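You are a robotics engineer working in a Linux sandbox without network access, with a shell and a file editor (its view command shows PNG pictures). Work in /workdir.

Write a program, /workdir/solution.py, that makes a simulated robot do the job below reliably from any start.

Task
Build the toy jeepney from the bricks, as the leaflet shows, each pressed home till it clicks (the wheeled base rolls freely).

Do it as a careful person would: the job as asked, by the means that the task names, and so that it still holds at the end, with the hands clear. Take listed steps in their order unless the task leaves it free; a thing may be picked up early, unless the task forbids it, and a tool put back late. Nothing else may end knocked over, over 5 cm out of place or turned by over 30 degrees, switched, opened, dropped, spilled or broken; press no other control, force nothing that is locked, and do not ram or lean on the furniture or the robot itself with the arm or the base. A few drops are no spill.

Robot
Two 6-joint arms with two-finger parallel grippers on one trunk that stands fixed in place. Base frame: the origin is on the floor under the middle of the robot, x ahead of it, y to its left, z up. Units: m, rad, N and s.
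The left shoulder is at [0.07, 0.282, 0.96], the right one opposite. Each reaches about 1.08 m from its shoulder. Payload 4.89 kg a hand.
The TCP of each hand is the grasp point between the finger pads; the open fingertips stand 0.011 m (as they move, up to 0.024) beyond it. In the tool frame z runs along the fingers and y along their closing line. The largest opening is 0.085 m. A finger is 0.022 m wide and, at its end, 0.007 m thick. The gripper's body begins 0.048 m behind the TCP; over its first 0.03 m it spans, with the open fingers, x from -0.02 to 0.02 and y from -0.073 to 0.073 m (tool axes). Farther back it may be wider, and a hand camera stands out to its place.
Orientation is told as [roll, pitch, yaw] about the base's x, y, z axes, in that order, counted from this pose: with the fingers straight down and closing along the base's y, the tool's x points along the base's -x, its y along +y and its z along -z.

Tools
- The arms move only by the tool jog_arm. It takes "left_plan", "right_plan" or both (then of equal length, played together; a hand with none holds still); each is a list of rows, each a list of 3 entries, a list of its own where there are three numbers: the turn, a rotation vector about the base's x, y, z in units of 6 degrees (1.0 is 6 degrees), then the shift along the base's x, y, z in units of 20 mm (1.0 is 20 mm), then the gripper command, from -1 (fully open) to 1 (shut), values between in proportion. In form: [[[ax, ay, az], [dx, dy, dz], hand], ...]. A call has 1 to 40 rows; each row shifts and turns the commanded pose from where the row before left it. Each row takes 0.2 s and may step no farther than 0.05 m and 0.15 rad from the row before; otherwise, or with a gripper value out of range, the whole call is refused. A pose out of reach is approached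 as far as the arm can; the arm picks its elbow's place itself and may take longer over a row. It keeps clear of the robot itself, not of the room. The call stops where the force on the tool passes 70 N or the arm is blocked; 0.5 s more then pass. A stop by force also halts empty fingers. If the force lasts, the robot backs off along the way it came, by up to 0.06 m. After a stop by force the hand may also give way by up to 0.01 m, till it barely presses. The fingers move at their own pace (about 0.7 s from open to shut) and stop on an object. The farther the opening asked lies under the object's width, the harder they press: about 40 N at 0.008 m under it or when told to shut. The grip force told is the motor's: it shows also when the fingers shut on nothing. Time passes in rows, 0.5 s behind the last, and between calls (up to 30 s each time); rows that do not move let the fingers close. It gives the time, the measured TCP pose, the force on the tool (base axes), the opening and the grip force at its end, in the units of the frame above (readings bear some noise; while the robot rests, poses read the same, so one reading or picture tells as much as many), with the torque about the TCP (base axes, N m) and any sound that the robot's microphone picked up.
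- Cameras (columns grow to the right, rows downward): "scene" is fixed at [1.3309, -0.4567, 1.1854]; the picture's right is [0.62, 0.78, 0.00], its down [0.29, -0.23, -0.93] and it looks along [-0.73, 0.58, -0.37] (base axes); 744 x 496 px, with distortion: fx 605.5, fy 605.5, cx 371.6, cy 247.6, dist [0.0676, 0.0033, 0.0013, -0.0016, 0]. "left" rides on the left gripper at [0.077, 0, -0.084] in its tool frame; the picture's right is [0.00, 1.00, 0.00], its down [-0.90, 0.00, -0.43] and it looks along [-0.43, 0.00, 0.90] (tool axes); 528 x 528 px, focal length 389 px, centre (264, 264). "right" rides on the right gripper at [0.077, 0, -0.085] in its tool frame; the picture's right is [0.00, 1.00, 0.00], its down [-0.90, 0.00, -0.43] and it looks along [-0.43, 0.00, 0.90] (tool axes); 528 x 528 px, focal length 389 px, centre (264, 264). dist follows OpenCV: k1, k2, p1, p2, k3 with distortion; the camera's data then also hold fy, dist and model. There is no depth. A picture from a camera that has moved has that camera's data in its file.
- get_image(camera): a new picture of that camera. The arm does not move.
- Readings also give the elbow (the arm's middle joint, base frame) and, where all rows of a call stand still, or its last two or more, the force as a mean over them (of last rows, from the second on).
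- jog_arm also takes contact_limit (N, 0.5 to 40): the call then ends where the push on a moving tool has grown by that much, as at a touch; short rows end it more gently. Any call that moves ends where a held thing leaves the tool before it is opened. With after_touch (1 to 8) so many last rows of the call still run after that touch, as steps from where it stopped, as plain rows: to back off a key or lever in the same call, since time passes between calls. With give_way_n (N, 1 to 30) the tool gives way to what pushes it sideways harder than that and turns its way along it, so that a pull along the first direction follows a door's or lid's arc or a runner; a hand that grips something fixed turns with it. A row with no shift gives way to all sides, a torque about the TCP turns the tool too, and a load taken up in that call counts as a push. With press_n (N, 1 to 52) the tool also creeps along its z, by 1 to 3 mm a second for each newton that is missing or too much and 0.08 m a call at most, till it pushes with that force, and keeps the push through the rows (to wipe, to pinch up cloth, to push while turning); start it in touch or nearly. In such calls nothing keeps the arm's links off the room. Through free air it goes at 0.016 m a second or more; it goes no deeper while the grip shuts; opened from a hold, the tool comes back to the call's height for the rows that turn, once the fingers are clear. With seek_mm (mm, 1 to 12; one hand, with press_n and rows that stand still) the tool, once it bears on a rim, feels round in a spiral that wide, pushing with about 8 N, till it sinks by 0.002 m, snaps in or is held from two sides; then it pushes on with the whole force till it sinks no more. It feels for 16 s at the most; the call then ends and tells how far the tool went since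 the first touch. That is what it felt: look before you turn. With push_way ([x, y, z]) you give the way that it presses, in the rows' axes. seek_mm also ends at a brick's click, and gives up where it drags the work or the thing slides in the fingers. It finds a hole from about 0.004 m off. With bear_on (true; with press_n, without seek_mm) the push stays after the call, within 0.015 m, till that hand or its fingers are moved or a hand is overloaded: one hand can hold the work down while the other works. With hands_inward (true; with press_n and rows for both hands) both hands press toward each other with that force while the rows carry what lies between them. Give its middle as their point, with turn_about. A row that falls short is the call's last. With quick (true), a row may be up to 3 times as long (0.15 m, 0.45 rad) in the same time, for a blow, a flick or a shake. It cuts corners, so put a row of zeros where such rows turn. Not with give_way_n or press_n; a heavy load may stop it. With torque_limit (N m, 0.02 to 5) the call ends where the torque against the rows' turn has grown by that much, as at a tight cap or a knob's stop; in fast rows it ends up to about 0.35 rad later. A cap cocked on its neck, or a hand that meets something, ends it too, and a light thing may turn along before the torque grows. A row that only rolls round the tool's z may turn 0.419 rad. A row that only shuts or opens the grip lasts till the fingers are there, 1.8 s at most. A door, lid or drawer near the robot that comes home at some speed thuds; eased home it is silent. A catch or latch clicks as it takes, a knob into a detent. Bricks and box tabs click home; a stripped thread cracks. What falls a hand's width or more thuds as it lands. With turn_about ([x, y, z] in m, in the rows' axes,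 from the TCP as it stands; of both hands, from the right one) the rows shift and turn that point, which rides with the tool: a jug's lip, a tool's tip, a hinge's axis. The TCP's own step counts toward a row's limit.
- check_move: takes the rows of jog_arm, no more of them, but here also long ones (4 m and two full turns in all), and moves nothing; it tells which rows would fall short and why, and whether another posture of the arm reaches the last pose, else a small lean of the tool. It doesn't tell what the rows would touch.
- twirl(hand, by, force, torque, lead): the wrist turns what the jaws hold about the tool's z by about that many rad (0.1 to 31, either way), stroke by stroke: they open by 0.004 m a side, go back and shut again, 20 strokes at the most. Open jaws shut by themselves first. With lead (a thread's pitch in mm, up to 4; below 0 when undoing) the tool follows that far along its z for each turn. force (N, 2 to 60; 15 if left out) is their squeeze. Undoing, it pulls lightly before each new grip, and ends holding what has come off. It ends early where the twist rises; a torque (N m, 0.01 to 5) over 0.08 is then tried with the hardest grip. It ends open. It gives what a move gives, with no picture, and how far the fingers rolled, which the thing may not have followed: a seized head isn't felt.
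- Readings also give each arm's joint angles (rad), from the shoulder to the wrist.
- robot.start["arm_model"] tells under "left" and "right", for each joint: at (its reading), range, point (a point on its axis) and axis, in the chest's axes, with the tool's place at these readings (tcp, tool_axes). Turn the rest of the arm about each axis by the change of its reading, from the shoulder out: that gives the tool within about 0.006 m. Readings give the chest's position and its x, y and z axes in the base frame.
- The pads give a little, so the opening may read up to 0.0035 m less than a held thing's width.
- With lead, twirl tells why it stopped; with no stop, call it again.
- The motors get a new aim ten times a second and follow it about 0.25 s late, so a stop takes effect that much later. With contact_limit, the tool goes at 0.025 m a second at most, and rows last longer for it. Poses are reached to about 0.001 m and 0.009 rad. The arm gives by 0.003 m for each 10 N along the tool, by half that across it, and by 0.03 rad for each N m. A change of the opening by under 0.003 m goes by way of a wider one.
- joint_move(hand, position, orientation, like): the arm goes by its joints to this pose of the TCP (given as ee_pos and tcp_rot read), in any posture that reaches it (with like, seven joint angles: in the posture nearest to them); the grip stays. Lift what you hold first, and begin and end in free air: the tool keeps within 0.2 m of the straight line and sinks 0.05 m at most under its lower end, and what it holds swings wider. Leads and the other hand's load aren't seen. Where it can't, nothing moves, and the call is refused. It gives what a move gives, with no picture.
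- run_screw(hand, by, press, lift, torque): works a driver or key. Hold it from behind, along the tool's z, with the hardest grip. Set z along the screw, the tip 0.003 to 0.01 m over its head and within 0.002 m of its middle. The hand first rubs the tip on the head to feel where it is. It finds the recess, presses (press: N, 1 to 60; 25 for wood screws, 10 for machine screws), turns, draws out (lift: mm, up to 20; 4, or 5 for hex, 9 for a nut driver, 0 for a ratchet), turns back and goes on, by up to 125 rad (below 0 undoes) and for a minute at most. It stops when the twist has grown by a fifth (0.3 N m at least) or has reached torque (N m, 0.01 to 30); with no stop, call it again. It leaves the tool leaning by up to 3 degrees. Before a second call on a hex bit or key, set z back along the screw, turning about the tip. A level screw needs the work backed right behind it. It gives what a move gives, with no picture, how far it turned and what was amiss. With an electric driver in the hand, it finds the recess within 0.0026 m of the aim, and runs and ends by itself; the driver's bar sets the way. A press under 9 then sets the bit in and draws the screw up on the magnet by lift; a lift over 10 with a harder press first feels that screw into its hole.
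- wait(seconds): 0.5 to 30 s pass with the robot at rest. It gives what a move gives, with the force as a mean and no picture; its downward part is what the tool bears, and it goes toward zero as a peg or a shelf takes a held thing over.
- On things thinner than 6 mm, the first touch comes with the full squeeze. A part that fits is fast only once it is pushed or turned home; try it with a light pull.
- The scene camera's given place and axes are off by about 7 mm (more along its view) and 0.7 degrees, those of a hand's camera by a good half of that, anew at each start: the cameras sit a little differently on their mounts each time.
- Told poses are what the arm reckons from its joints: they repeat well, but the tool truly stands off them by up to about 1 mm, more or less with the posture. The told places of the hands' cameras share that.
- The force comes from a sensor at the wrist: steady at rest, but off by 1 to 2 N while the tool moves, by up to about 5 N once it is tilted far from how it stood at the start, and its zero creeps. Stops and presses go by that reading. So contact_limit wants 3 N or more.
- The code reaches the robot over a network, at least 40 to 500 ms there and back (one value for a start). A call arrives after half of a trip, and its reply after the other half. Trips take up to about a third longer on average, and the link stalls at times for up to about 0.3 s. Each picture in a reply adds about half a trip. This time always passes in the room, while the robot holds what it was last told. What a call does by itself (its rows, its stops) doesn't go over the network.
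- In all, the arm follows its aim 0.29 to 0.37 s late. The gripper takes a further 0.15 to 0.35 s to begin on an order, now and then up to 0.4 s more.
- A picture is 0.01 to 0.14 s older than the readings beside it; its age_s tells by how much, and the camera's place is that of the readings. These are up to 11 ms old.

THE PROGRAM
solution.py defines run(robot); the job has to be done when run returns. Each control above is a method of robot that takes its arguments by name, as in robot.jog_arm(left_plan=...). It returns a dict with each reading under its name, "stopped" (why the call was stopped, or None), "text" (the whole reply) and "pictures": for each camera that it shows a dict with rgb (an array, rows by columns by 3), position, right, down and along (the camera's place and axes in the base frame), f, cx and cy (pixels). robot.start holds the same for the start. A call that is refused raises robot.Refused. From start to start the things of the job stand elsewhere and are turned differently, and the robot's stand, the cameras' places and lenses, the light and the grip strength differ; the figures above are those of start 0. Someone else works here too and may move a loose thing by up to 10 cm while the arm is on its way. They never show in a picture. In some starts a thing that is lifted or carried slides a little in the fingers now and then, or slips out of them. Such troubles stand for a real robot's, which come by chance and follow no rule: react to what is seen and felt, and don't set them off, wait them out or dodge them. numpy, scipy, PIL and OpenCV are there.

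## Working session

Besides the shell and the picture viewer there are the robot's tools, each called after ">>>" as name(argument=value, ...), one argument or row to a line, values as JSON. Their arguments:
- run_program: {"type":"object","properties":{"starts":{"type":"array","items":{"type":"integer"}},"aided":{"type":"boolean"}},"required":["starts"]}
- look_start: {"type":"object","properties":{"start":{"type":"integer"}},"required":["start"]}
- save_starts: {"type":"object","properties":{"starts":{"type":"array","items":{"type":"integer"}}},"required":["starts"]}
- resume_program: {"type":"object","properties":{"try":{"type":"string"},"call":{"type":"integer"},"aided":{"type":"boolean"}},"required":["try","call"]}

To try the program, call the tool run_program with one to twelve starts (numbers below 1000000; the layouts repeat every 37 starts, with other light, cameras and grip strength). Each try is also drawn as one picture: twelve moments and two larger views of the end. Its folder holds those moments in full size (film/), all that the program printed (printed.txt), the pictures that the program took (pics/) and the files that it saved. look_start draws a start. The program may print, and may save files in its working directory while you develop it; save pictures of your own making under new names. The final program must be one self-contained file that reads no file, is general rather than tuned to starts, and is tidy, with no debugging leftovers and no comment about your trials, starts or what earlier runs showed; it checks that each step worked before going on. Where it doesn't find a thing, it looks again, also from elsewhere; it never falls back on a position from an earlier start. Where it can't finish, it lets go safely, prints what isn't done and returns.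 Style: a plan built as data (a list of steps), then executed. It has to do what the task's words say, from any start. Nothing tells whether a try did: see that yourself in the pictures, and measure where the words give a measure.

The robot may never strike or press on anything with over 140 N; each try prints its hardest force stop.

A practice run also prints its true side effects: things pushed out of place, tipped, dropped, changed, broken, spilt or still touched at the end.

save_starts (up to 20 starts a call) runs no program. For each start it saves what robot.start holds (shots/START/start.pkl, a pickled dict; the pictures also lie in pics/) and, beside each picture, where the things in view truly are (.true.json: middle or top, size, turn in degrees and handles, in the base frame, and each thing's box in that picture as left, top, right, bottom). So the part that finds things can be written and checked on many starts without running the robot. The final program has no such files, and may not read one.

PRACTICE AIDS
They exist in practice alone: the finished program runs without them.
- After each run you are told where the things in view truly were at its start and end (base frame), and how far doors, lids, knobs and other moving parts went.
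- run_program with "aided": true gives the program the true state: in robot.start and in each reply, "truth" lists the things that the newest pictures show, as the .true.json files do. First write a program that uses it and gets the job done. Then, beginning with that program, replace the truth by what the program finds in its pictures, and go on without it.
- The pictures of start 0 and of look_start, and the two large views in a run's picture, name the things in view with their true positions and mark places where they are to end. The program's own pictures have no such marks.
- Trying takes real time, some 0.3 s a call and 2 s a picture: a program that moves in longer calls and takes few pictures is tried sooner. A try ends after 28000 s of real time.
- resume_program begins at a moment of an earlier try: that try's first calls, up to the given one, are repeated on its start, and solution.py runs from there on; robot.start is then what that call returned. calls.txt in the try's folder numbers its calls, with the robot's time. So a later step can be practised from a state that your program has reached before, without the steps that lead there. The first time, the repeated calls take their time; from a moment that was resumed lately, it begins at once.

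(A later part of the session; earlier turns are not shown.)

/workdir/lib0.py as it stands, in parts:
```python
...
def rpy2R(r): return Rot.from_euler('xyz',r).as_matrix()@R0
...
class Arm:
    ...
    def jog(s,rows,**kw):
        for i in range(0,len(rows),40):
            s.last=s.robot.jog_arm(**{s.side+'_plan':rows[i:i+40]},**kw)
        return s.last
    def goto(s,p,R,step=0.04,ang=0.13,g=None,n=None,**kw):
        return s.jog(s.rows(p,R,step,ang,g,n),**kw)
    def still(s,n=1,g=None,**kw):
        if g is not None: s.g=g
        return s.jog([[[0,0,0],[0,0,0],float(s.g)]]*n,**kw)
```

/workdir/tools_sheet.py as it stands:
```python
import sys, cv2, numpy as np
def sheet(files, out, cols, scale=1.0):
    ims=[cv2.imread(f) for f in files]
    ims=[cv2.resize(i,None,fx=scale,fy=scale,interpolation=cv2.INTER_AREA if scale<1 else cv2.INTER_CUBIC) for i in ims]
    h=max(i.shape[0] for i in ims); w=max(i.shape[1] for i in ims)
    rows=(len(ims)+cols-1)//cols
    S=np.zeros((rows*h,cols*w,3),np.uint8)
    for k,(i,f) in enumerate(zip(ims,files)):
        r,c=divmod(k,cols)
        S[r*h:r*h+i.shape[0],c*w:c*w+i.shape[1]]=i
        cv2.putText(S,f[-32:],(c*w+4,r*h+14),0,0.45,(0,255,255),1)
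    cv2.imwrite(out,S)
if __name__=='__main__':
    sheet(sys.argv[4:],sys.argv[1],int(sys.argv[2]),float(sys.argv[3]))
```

View /workdir/viz/leaf0.png

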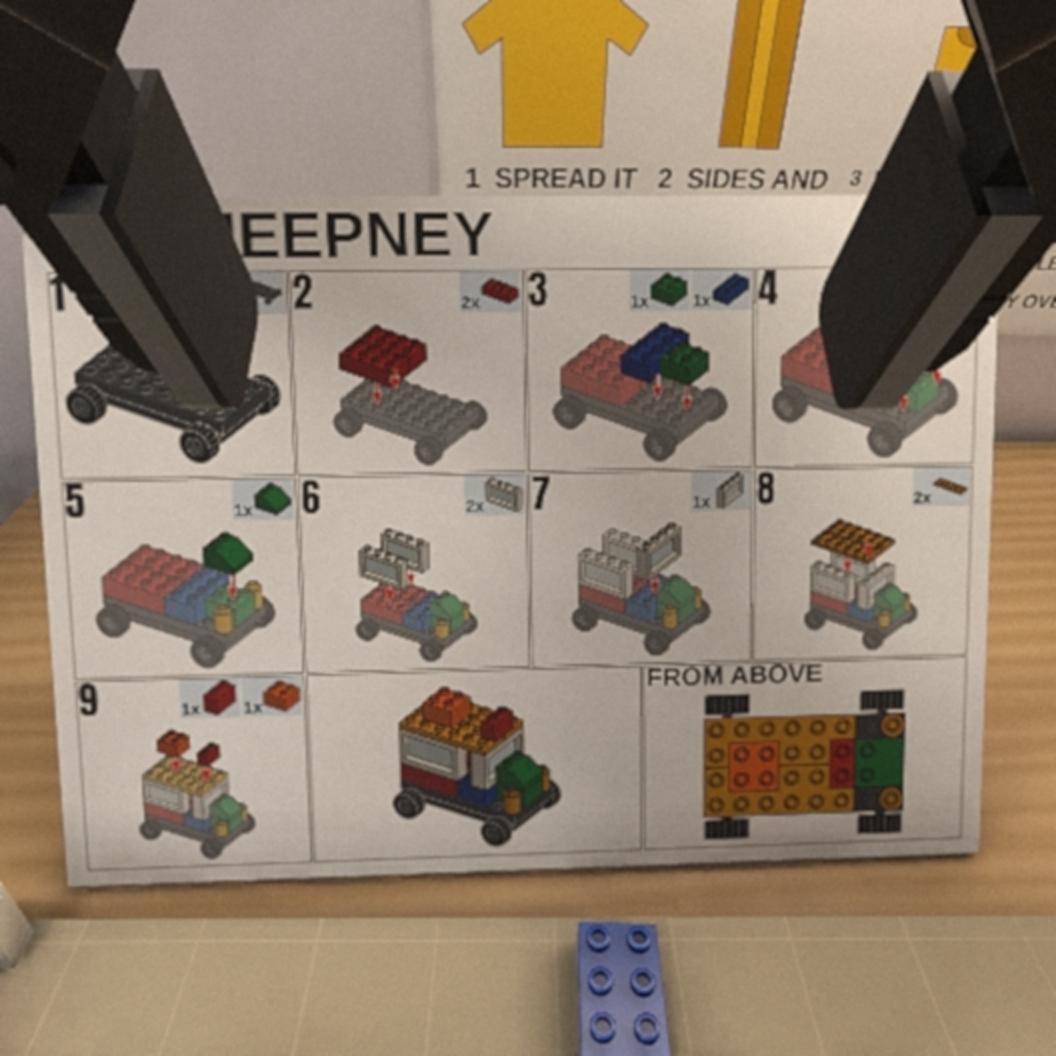

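View /workdir/viz/leaf1.png

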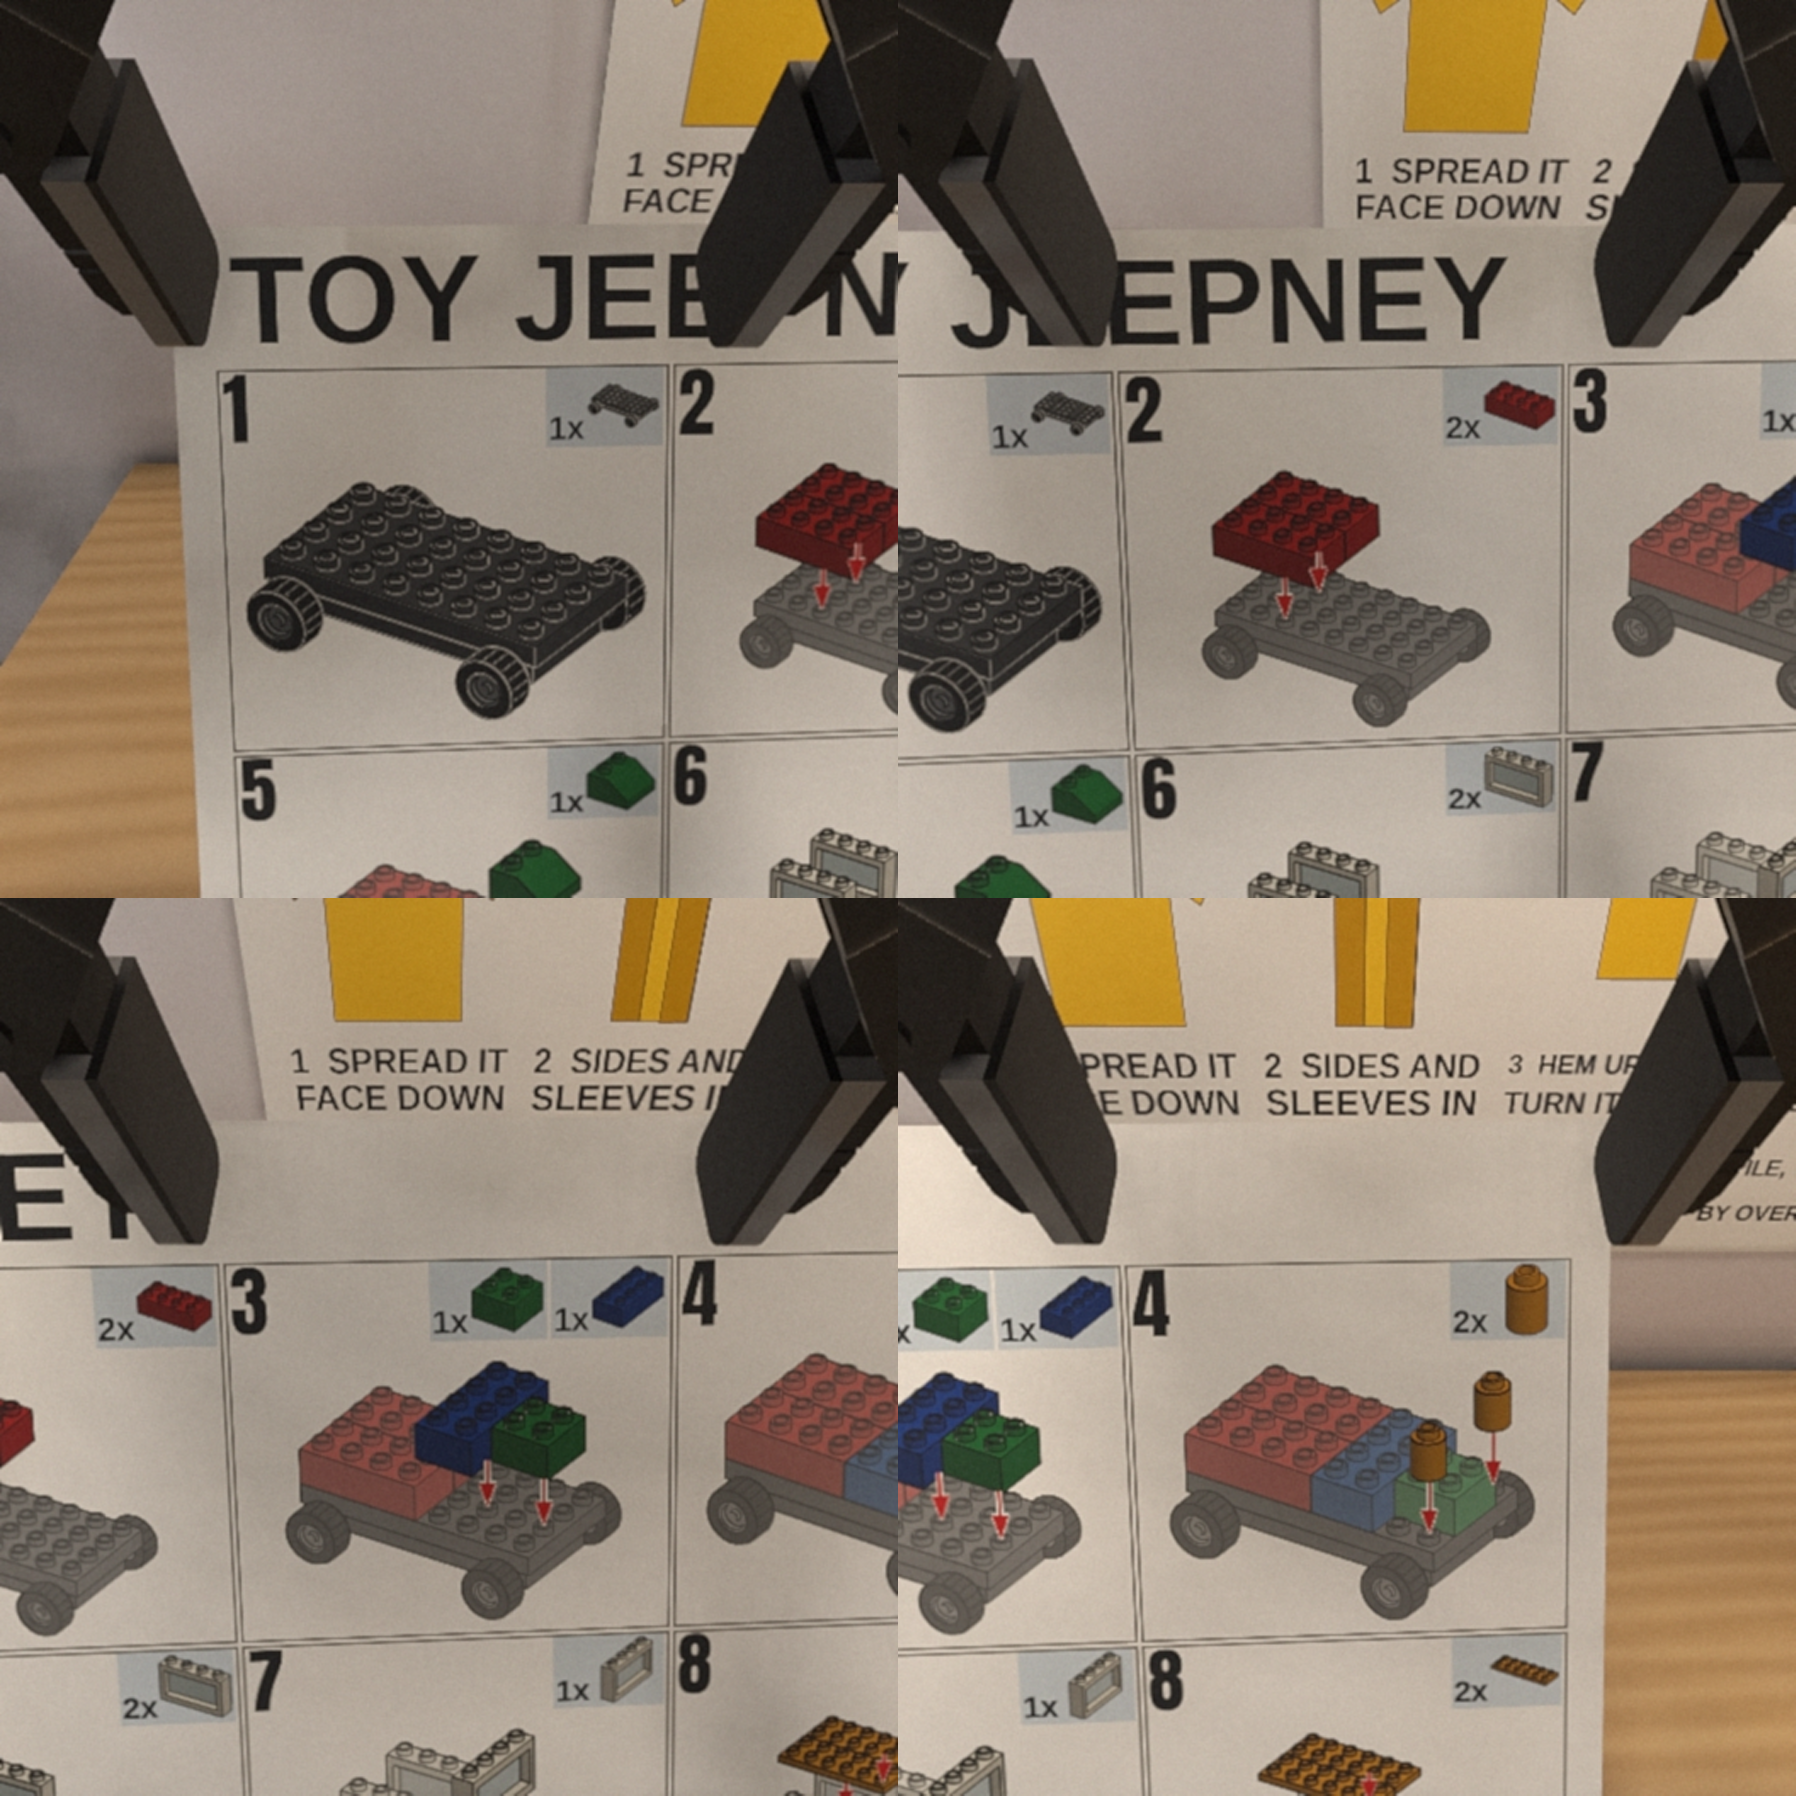

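View /workdir/viz/leaf2.png

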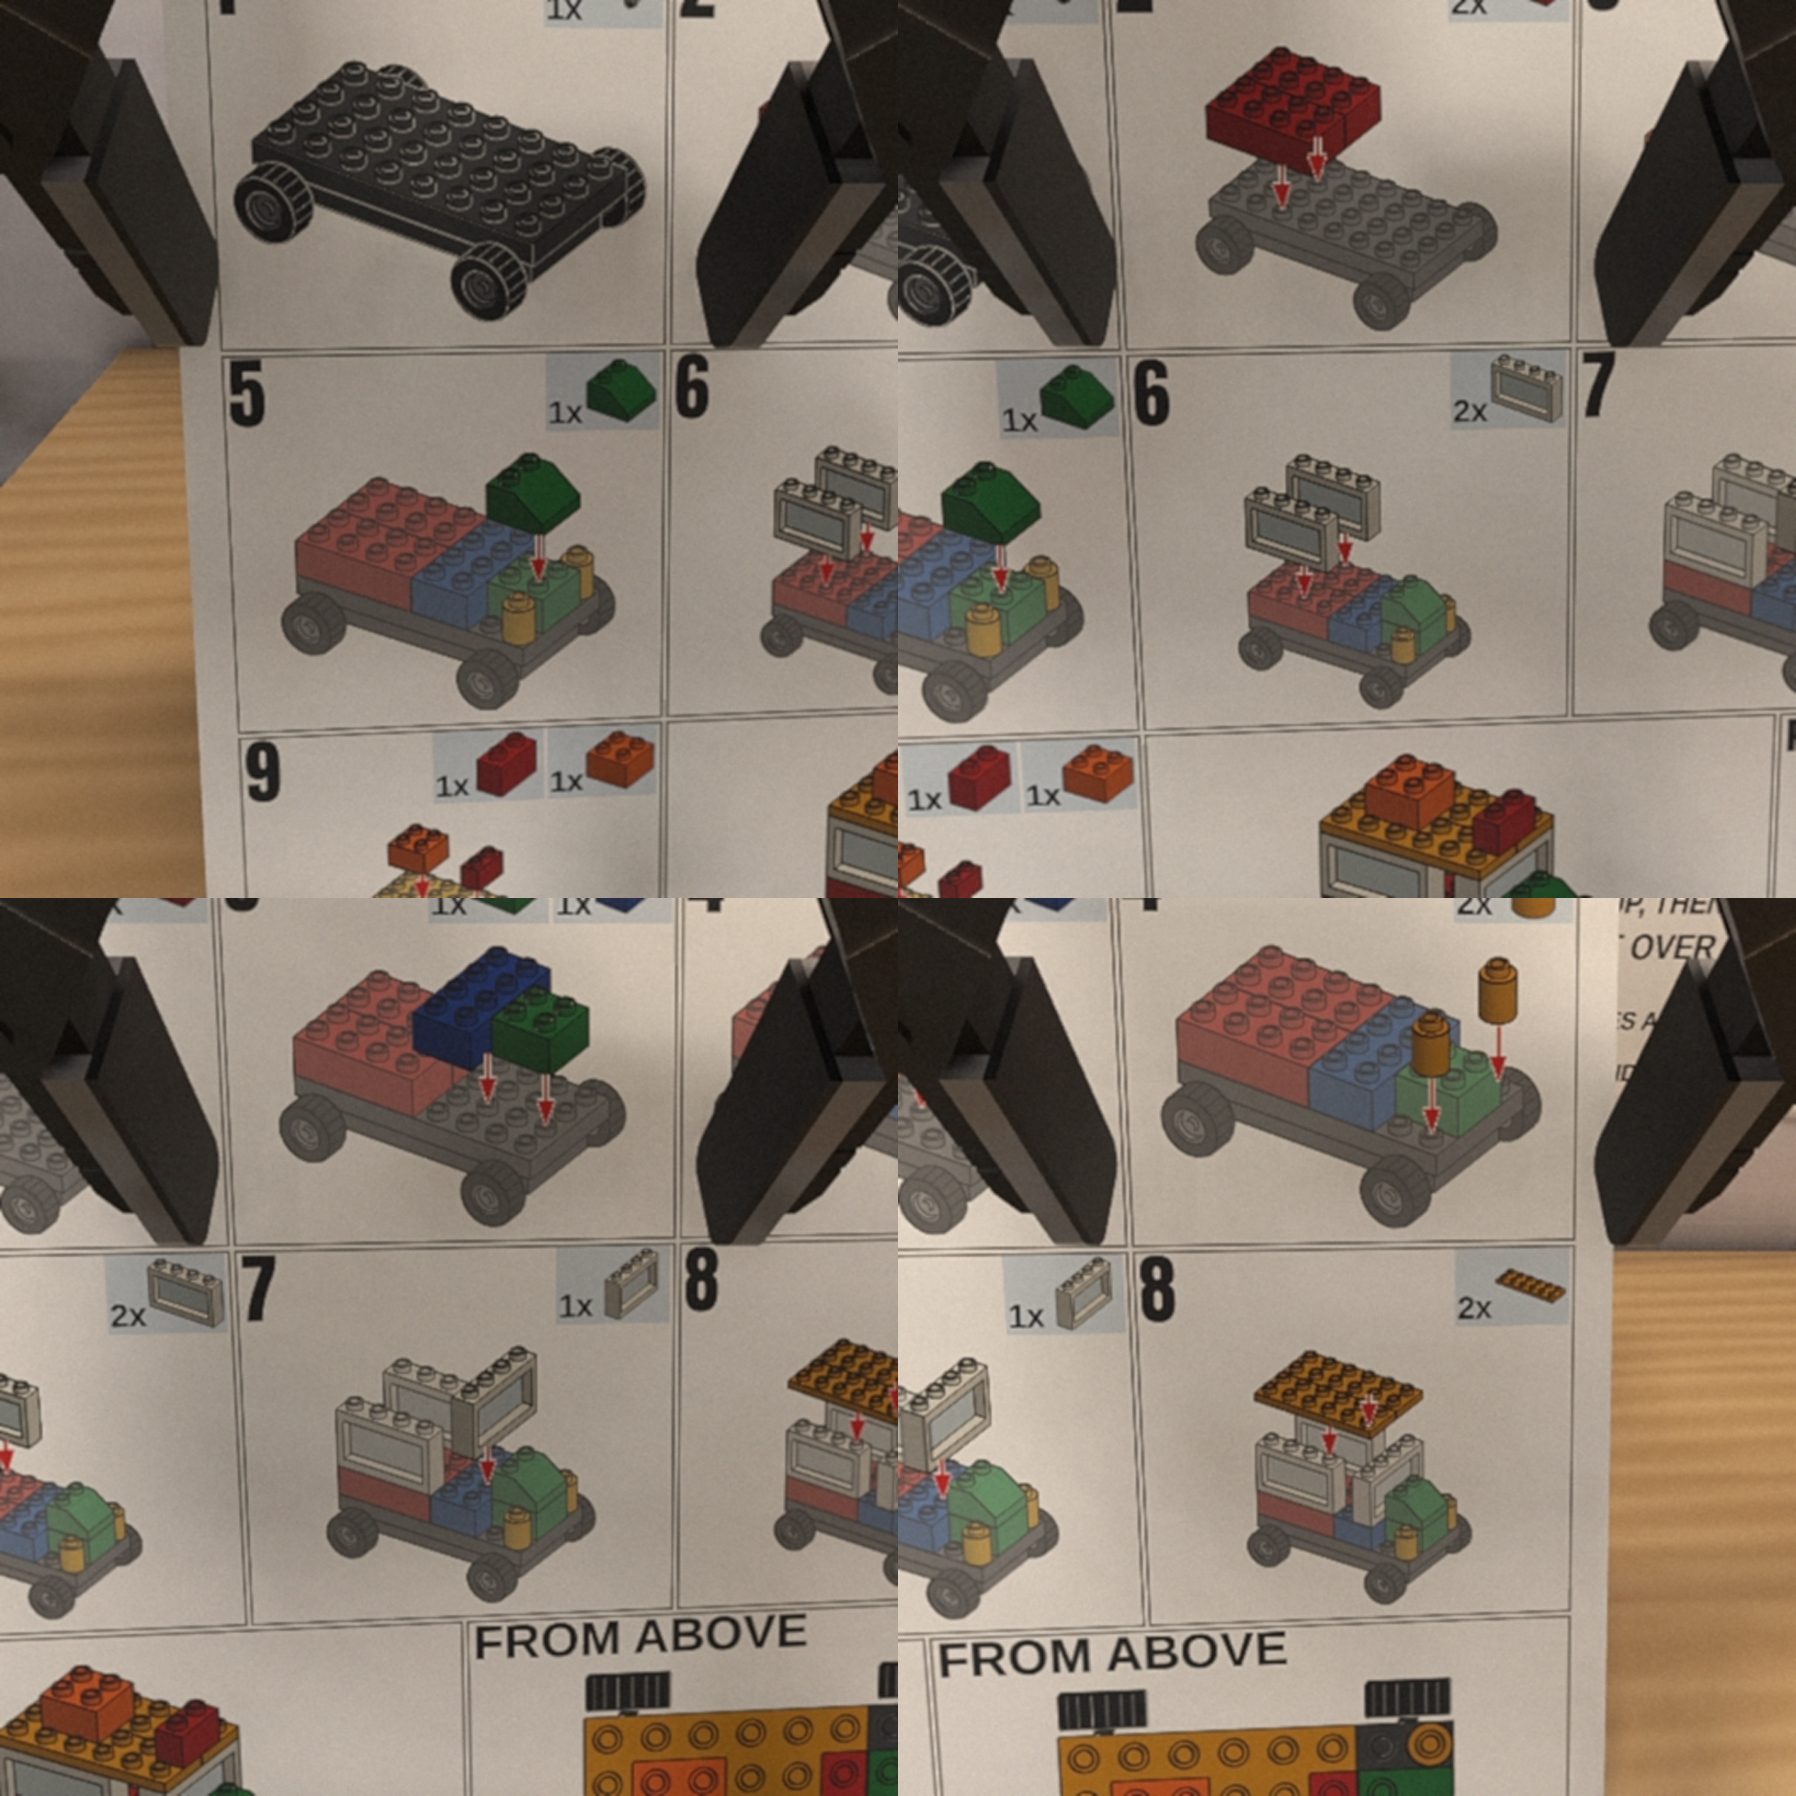

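View /workdir/viz/leaf3.png

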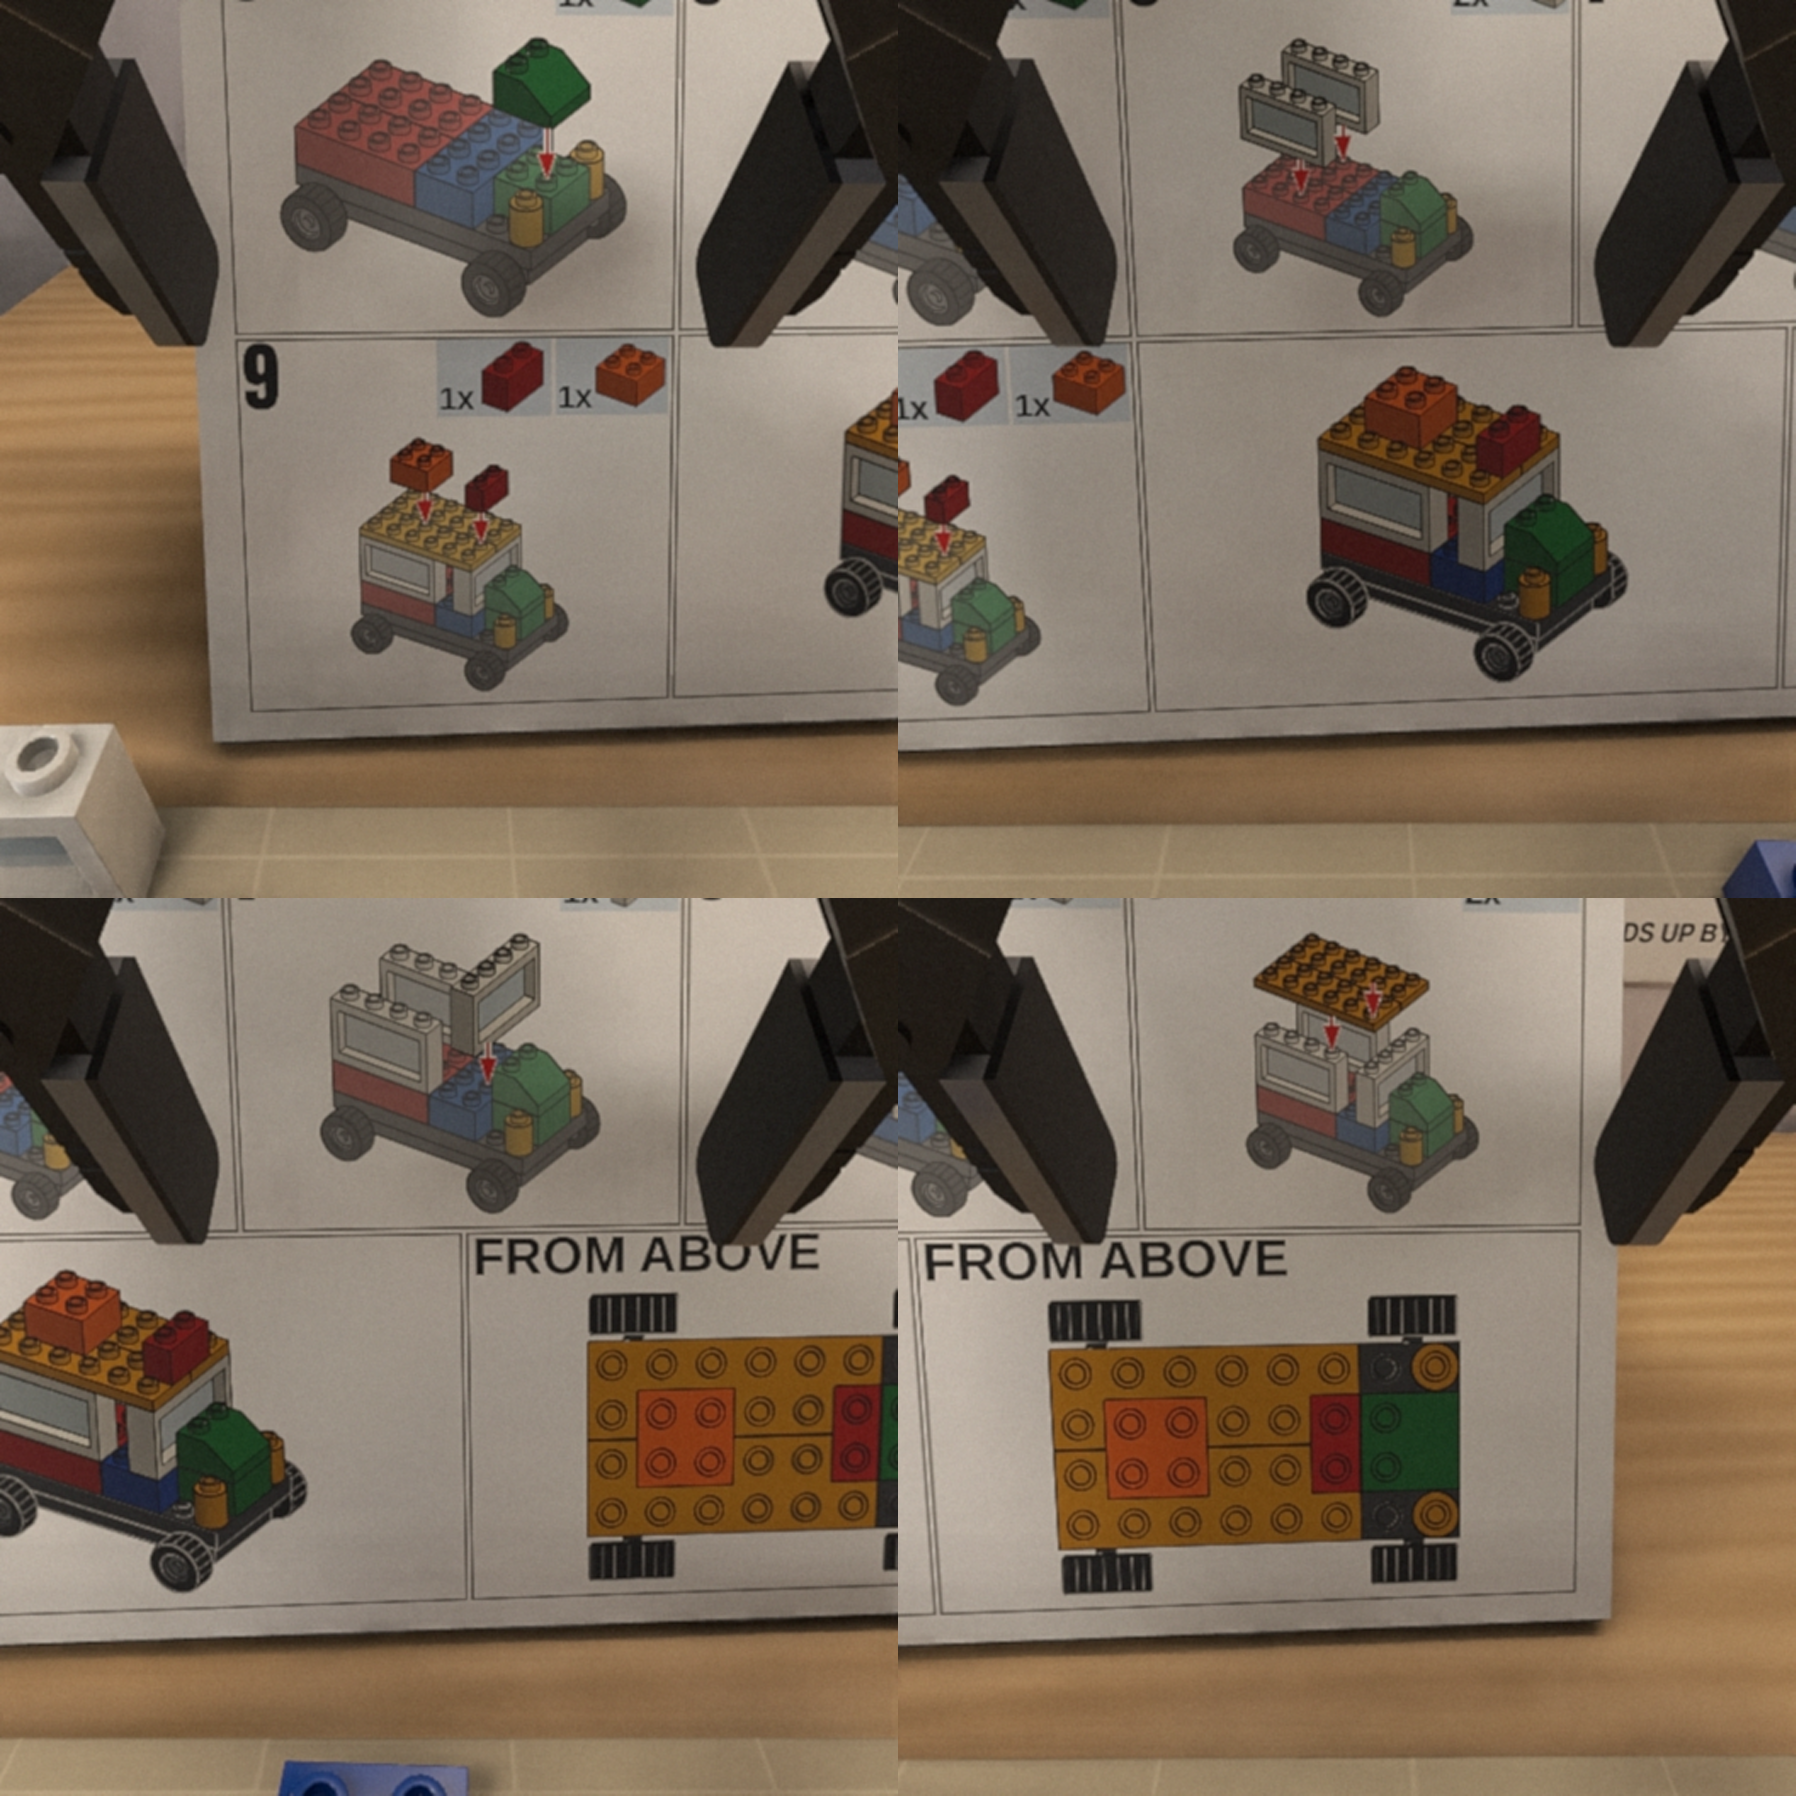

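```bash
cd /workdir
cat lib0.py > solution.py; cat >> solution.py <<'E'
def show(tag,r,side='left'):
    print(tag,'t',r['t'],'stop',r['stopped'],r[side+'_ee_pos'],r[side+'_tcp_rot'],'F',r[side+'_ft_force'],'T',r[side+'_wrist_torque'],'w',r[side+'_gripper_width'],r[side+'_finger_force'],[l for l in r['text'].split('\n') if not l.startswith(('left_','right_','chest','t:','left joints','right joints'))])
def truth(robot,names):
    r=robot.get_image(camera='scene')
    for t in r['truth']:
        if any(n in t['name'] for n in names): print('   ',t['name'],t['centre'],t.get('yaw'),t.get('tilt'),t.get('foot_top_z'))
def G(w): return float(np.clip(1-2*w/0.085,-1,1))
def D(yaw): return rpy2R([0,0,np.radians(yaw)])
def run(robot):
    L=Arm(robot,'left')
    L.goto([0.62,0.15,1.0],D(0))
    # close look at the base
    for yaw in (0,-90):
        R=D(yaw); 
        L.goto(np.array([0.624,0.081,0.83])+R@[-0.015,0,0],R); robot.get_image(camera='left')
    L.goto([0.731,0.01,0.83],D(2)); robot.get_image(camera='left')
    show('down',L.goto([0.731,0.01,0.76],D(2)))
    robot.get_image(camera='left')
    show('touch',L.goto([0.731,0.01,0.72],D(2),step=0.004,contact_limit=4))
    show('up',L.goto([0.731,0.01,0.752],D(2)))
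    show('close',L.still(5,g=1)); robot.get_image(camera='left')
    show('lift',L.goto([0.731,0.01,0.83],D(2))); robot.get_image(camera='left')
    c,s=np.cos(np.radians(71)),np.sin(np.radians(71))
    xy=np.array([0.624,0.081])+np.array([[c,-s],[s,c]])@[-0.032,0.016]
    show('over',L.goto([*xy,0.83],D(-19)))
    show('over',L.goto([*xy,0.80],D(-19))); robot.get_image(camera='left')
    show('touch',L.goto([*xy,0.775],D(-19),step=0.002,contact_limit=3)); robot.get_image(camera='left')
    truth(robot,['base','red two'])
    for k in range(8):
        show('step',L.jog([[[0,0,0],[0,0,-0.001/0.02],1.]]+[[[0,0,0],[0,0,0],1.]]*2))
    robot.get_image(camera='left')
    truth(robot,['base','red two'])
    show('open',L.still(5,g=-1))
    L.goto([*xy,0.84],D(-19)); robot.get_image(camera='left')
    truth(robot,['base','red two'])
E
```

```text
(no output)
```

>>> run_program(
  starts=[0],
  aided=true,
)

```text
start 0: the program ran to its end; ended at 41 s after 35 calls; force stops 0; side effects: none; picture: runs/004_start0/film.png
truly, at the start (base frame, m): dark grey wheeled base middle [0.624, 0.081, 0.747], turned 71.0 degrees; red two-by-four brick middle [0.731, 0.01, 0.741], turned 92.0 degrees; red two-by-four brick middle [0.878, 0.062, 0.741], turned -94.0 degrees; blue two-by-four brick middle [0.699, 0.265, 0.741], turned -92.0 degrees; green two-by-two brick middle [0.519, 0.217, 0.741], turned -17.0 degrees; yellow round brick middle [0.749, 0.234, 0.741], turned -106.0 degrees; yellow round brick middle [1.042, 0.145, 0.732], turned 131.0 degrees; green two-by-two sloped brick middle [0.322, 0.073, 0.732], turned 105.0 degrees; white one-by-four window frame middle [0.913, 0.185, 0.75], turned 175.0 degrees; white one-by-four window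 frame middle [0.397, 0.0, 0.75], turned 13.0 degrees; white one-by-four window frame middle [0.423, 0.296, 0.75], turned -179.0 degrees; yellow two-by-six building plate middle [0.489, 0.064, 0.734], turned -5.0 degrees; yellow two-by-six building plate middle [0.738, 0.16, 0.734], turned 106.0 degrees; orange two-by-two brick middle [0.583, 0.227, 0.741], turned 90.0 degrees; red one-by-two brick middle [0.447, 0.258, 0.741], turned 108.0 degrees; jeepney leaflet middle [0.664, 0.431, 0.853], turned 2.0 degrees
truly, at the end (base frame, m): dark grey wheeled base middle [0.624, 0.081, 0.747], turned 71.0 degrees; red two-by-four brick middle [0.599, 0.055, 0.776], turned 71.0 degrees; red two-by-four brick middle [0.878, 0.062, 0.741], turned -94.0 degrees; blue two-by-four brick middle [0.699, 0.265, 0.741], turned -92.0 degrees; green two-by-two brick middle [0.519, 0.217, 0.741], turned -17.0 degrees; yellow round brick middle [0.749, 0.234, 0.741], turned -106.0 degrees; yellow round brick middle [1.042, 0.145, 0.732], turned 131.0 degrees; green two-by-two sloped brick middle [0.322, 0.073, 0.732], turned 105.0 degrees; white one-by-four window frame middle [0.913, 0.185, 0.75], turned 175.0 degrees; white one-by-four window frame middle [0.397, 0.0, 0.75], turned 13.0 degrees; white one-by-four window frame middle [0.423, 0.296, 0.75], turned -179.0 degrees; yellow two-by-six building plate middle [0.489, 0.064, 0.734], turned -5.0 degrees; yellow two-by-six building plate middle [0.738, 0.16, 0.734], turned 106.0 degrees; orange two-by-two brick middle [0.583, 0.227, 0.741], turned 90.0 degrees; red one-by-two brick middle [0.447, 0.258, 0.741], turned 108.0 degrees; toy wheel middle [0.57, 0.047, 0.743], turned to -3.2 degrees (shut 0.0, open 360.0)
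truly, parts that move: toy wheel turns from 0 (shut) to 360 (open) degrees: -0 at the start, -4.2 to -0 on the way, -3.2 at the end
635 39.4 []
over t 20.8 stop None [0.5983, 0.0561, 0.831] [-0.002, 0.0, -0.334] F [-0.3, -0.3, 1.2] T [0.05, -0.02, 0.02] w 0.0635 39.2 []
over t 21.8 stop None [0.5983, 0.056, 0.7996] [-0.002, 0.0, -0.334] F [-0.3, -0.4, 0.4] T [0.05, -0.03, 0.0] w 0.0635 40.0 []
touch t 24.3 stop stopped in row 8 (left hand): the force on the tool changed by as much as was asked; the commanded pose now lies on the row's line, as far along as the tool got [0.598, 0.056, 0.7875] [-0.002, 0.002, -0.325] F [-0.4, 1.2, -0.1] T [-0.17, -0.09, 0.02] w 0.0635 39.8 ["stopped in row 8 (left hand): the force on the tool changed by as much as was asked; the commanded pose now lies on the row's line, as far along as the tool got"]
    dark grey wheeled base [0.624, 0.081, 0.747] 71.0 0 [0.729, 0.766]
    red two-by-four brick [0.598, 0.056, 0.777] 71.0 1 [0.765, 0.789]
    red two-by-four brick [0.878, 0.062, 0.741] -94.0 0 [0.729, 0.752]
step t 26.0 stop None [0.598, 0.0559, 0.7871] [-0.002, 0.002, -0.326] F [-0.4, 0.8, 1.7] T [-0.12, -0.06, 0.02] w 0.0635 39.9 []
step t 27.4 stop None [0.598, 0.0558, 0.7871] [-0.004, 0.002, -0.326] F [-0.6, 0.9, 3.2] T [-0.13, -0.02, 0.01] w 0.0635 39.6 []
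step t 28.8 stop None [0.598, 0.0557, 0.787] [-0.004, 0.002, -0.326] F [-1.0, 1.1, 6.1] T [-0.18, 0.03, 0.01] w 0.0635 40.1 []
step t 30.2 stop None [0.5981, 0.0553, 0.7868] [-0.004, 0.002, -0.326] F [-1.7, 1.5, 7.3] T [-0.2, 0.05, 0.0] w 0.0635 39.5 []
step t 31.6 stop None [0.5982, 0.056, 0.7869] [-0.005, 0.002, -0.326] F [-2.9, 1.9, 9.9] T [-0.19, 0.11, 0.01] w 0.0635 39.4 []
step t 33.0 stop None [0.5982, 0.0557, 0.7868] [-0.005, 0.0, -0.326] F [-2.5, 2.1, 12.3] T [-0.21, 0.15, 0.04] w 0.0635 39.8 []
step t 34.4 stop None [0.5981, 0.0555, 0.7869] [-0.005, 0.0, -0.325] F [-3.4, 2.5, 14.4] T [-0.23, 0.13, 0.02] w 0.0635 39.7 []
step t 35.8 stop None [0.5982, 0.0555, 0.7869] [-0.005, 0.0, -0.325] F [-3.0, 2.0, 14.4] T [-0.17, 0.17, 0.02] w 0.0635 40.1 []
    dark grey wheeled base [0.624, 0.081, 0.747] 71.0 0 [0.729, 0.765]
    red two-by-four brick [0.599, 0.055, 0.776] 71.0 1 [0.764, 0.788]
    red two-by-four brick [0.878, 0.062, 0.741] -94.0 0 [0.729, 0.752]
open t 39.0 stop None [0.5982, 0.0555, 0.7869] [-0.004, 0.0, -0.325] F [-0.3, 1.1, 0.3] T [-0.15, -0.03, 0.02] w 0.0853 0.0 []
    dark grey wheeled base [0.624, 0.081, 0.747] 71.0 0 [0.729, 0.765]
    red two-by-four brick [0.599, 0.055, 0.776] 71.0 1 [0.764, 0.788]
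    red two-by-four brick [0.878, 0.062, 0.741] -94.0 0 [0.729, 0.752]
```

```bash
cd /workdir; head -12 runs/004_start0/printed.txt | cut -c1-260; python3 tools_sheet.py viz/a.png 3 1.2 $(ls runs/004_start0/pics/*left.png | tail -n +2 | head -9)
```

```text
down t 12.1 stop None [0.7314, 0.0101, 0.761] [0.0, -0.005, 0.037] F [-0.1, -0.1, 0.7] T [0.02, 0.0, 0.02] w 0.0853 0.1 []
touch t 14.5 stop stopped in row 8 (left hand): the force on the tool changed by as much as was asked; the commanded pose now lies on the row's line, as far along as the tool got [0.7313, 0.0099, 0.74] [0.002, -0.007, 0.036] F [0.4, 0.5, 1.9] T [-0.08, 0.02, 0
up t 15.5 stop None [0.7306, 0.011, 0.7515] [0.0, 0.005, 0.028] F [-0.1, 0.8, 0.8] T [-0.11, -0.01, 0.0] w 0.0853 0.1 []
close t 17.7 stop None [0.7311, 0.0107, 0.7519] [0.0, 0.005, 0.028] F [-0.4, 0.2, 0.0] T [-0.02, -0.04, 0.01] w 0.0635 39.8 []
lift t 19.0 stop None [0.7311, 0.0098, 0.8292] [0.0, 0.004, 0.038] F [0.4, 1.3, 0.8] T [-0.19, 0.08, -0.01] w 0.0635 39.4 []
over t 20.8 stop None [0.5983, 0.0561, 0.831] [-0.002, 0.0, -0.334] F [-0.3, -0.3, 1.2] T [0.05, -0.02, 0.02] w 0.0635 39.2 []
over t 21.8 stop None [0.5983, 0.056, 0.7996] [-0.002, 0.0, -0.334] F [-0.3, -0.4, 0.4] T [0.05, -0.03, 0.0] w 0.0635 40.0 []
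touch t 24.3 stop stopped in row 8 (left hand): the force on the tool changed by as much as was asked; the commanded pose now lies on the row's line, as far along as the tool got [0.598, 0.056, 0.7875] [-0.002, 0.002, -0.325] F [-0.4, 1.2, -0.1] T [-0.17, -0.0
    dark grey wheeled base [0.624, 0.081, 0.747] 71.0 0 [0.729, 0.766]
    red two-by-four brick [0.598, 0.056, 0.777] 71.0 1 [0.765, 0.789]
    red two-by-four brick [0.878, 0.062, 0.741] -94.0 0 [0.729, 0.752]
step t 26.0 stop None [0.598, 0.0559, 0.7871] [-0.002, 0.002, -0.326] F [-0.4, 0.8, 1.7] T [-0.12, -0.06, 0.02] w 0.0635 39.9 []
```

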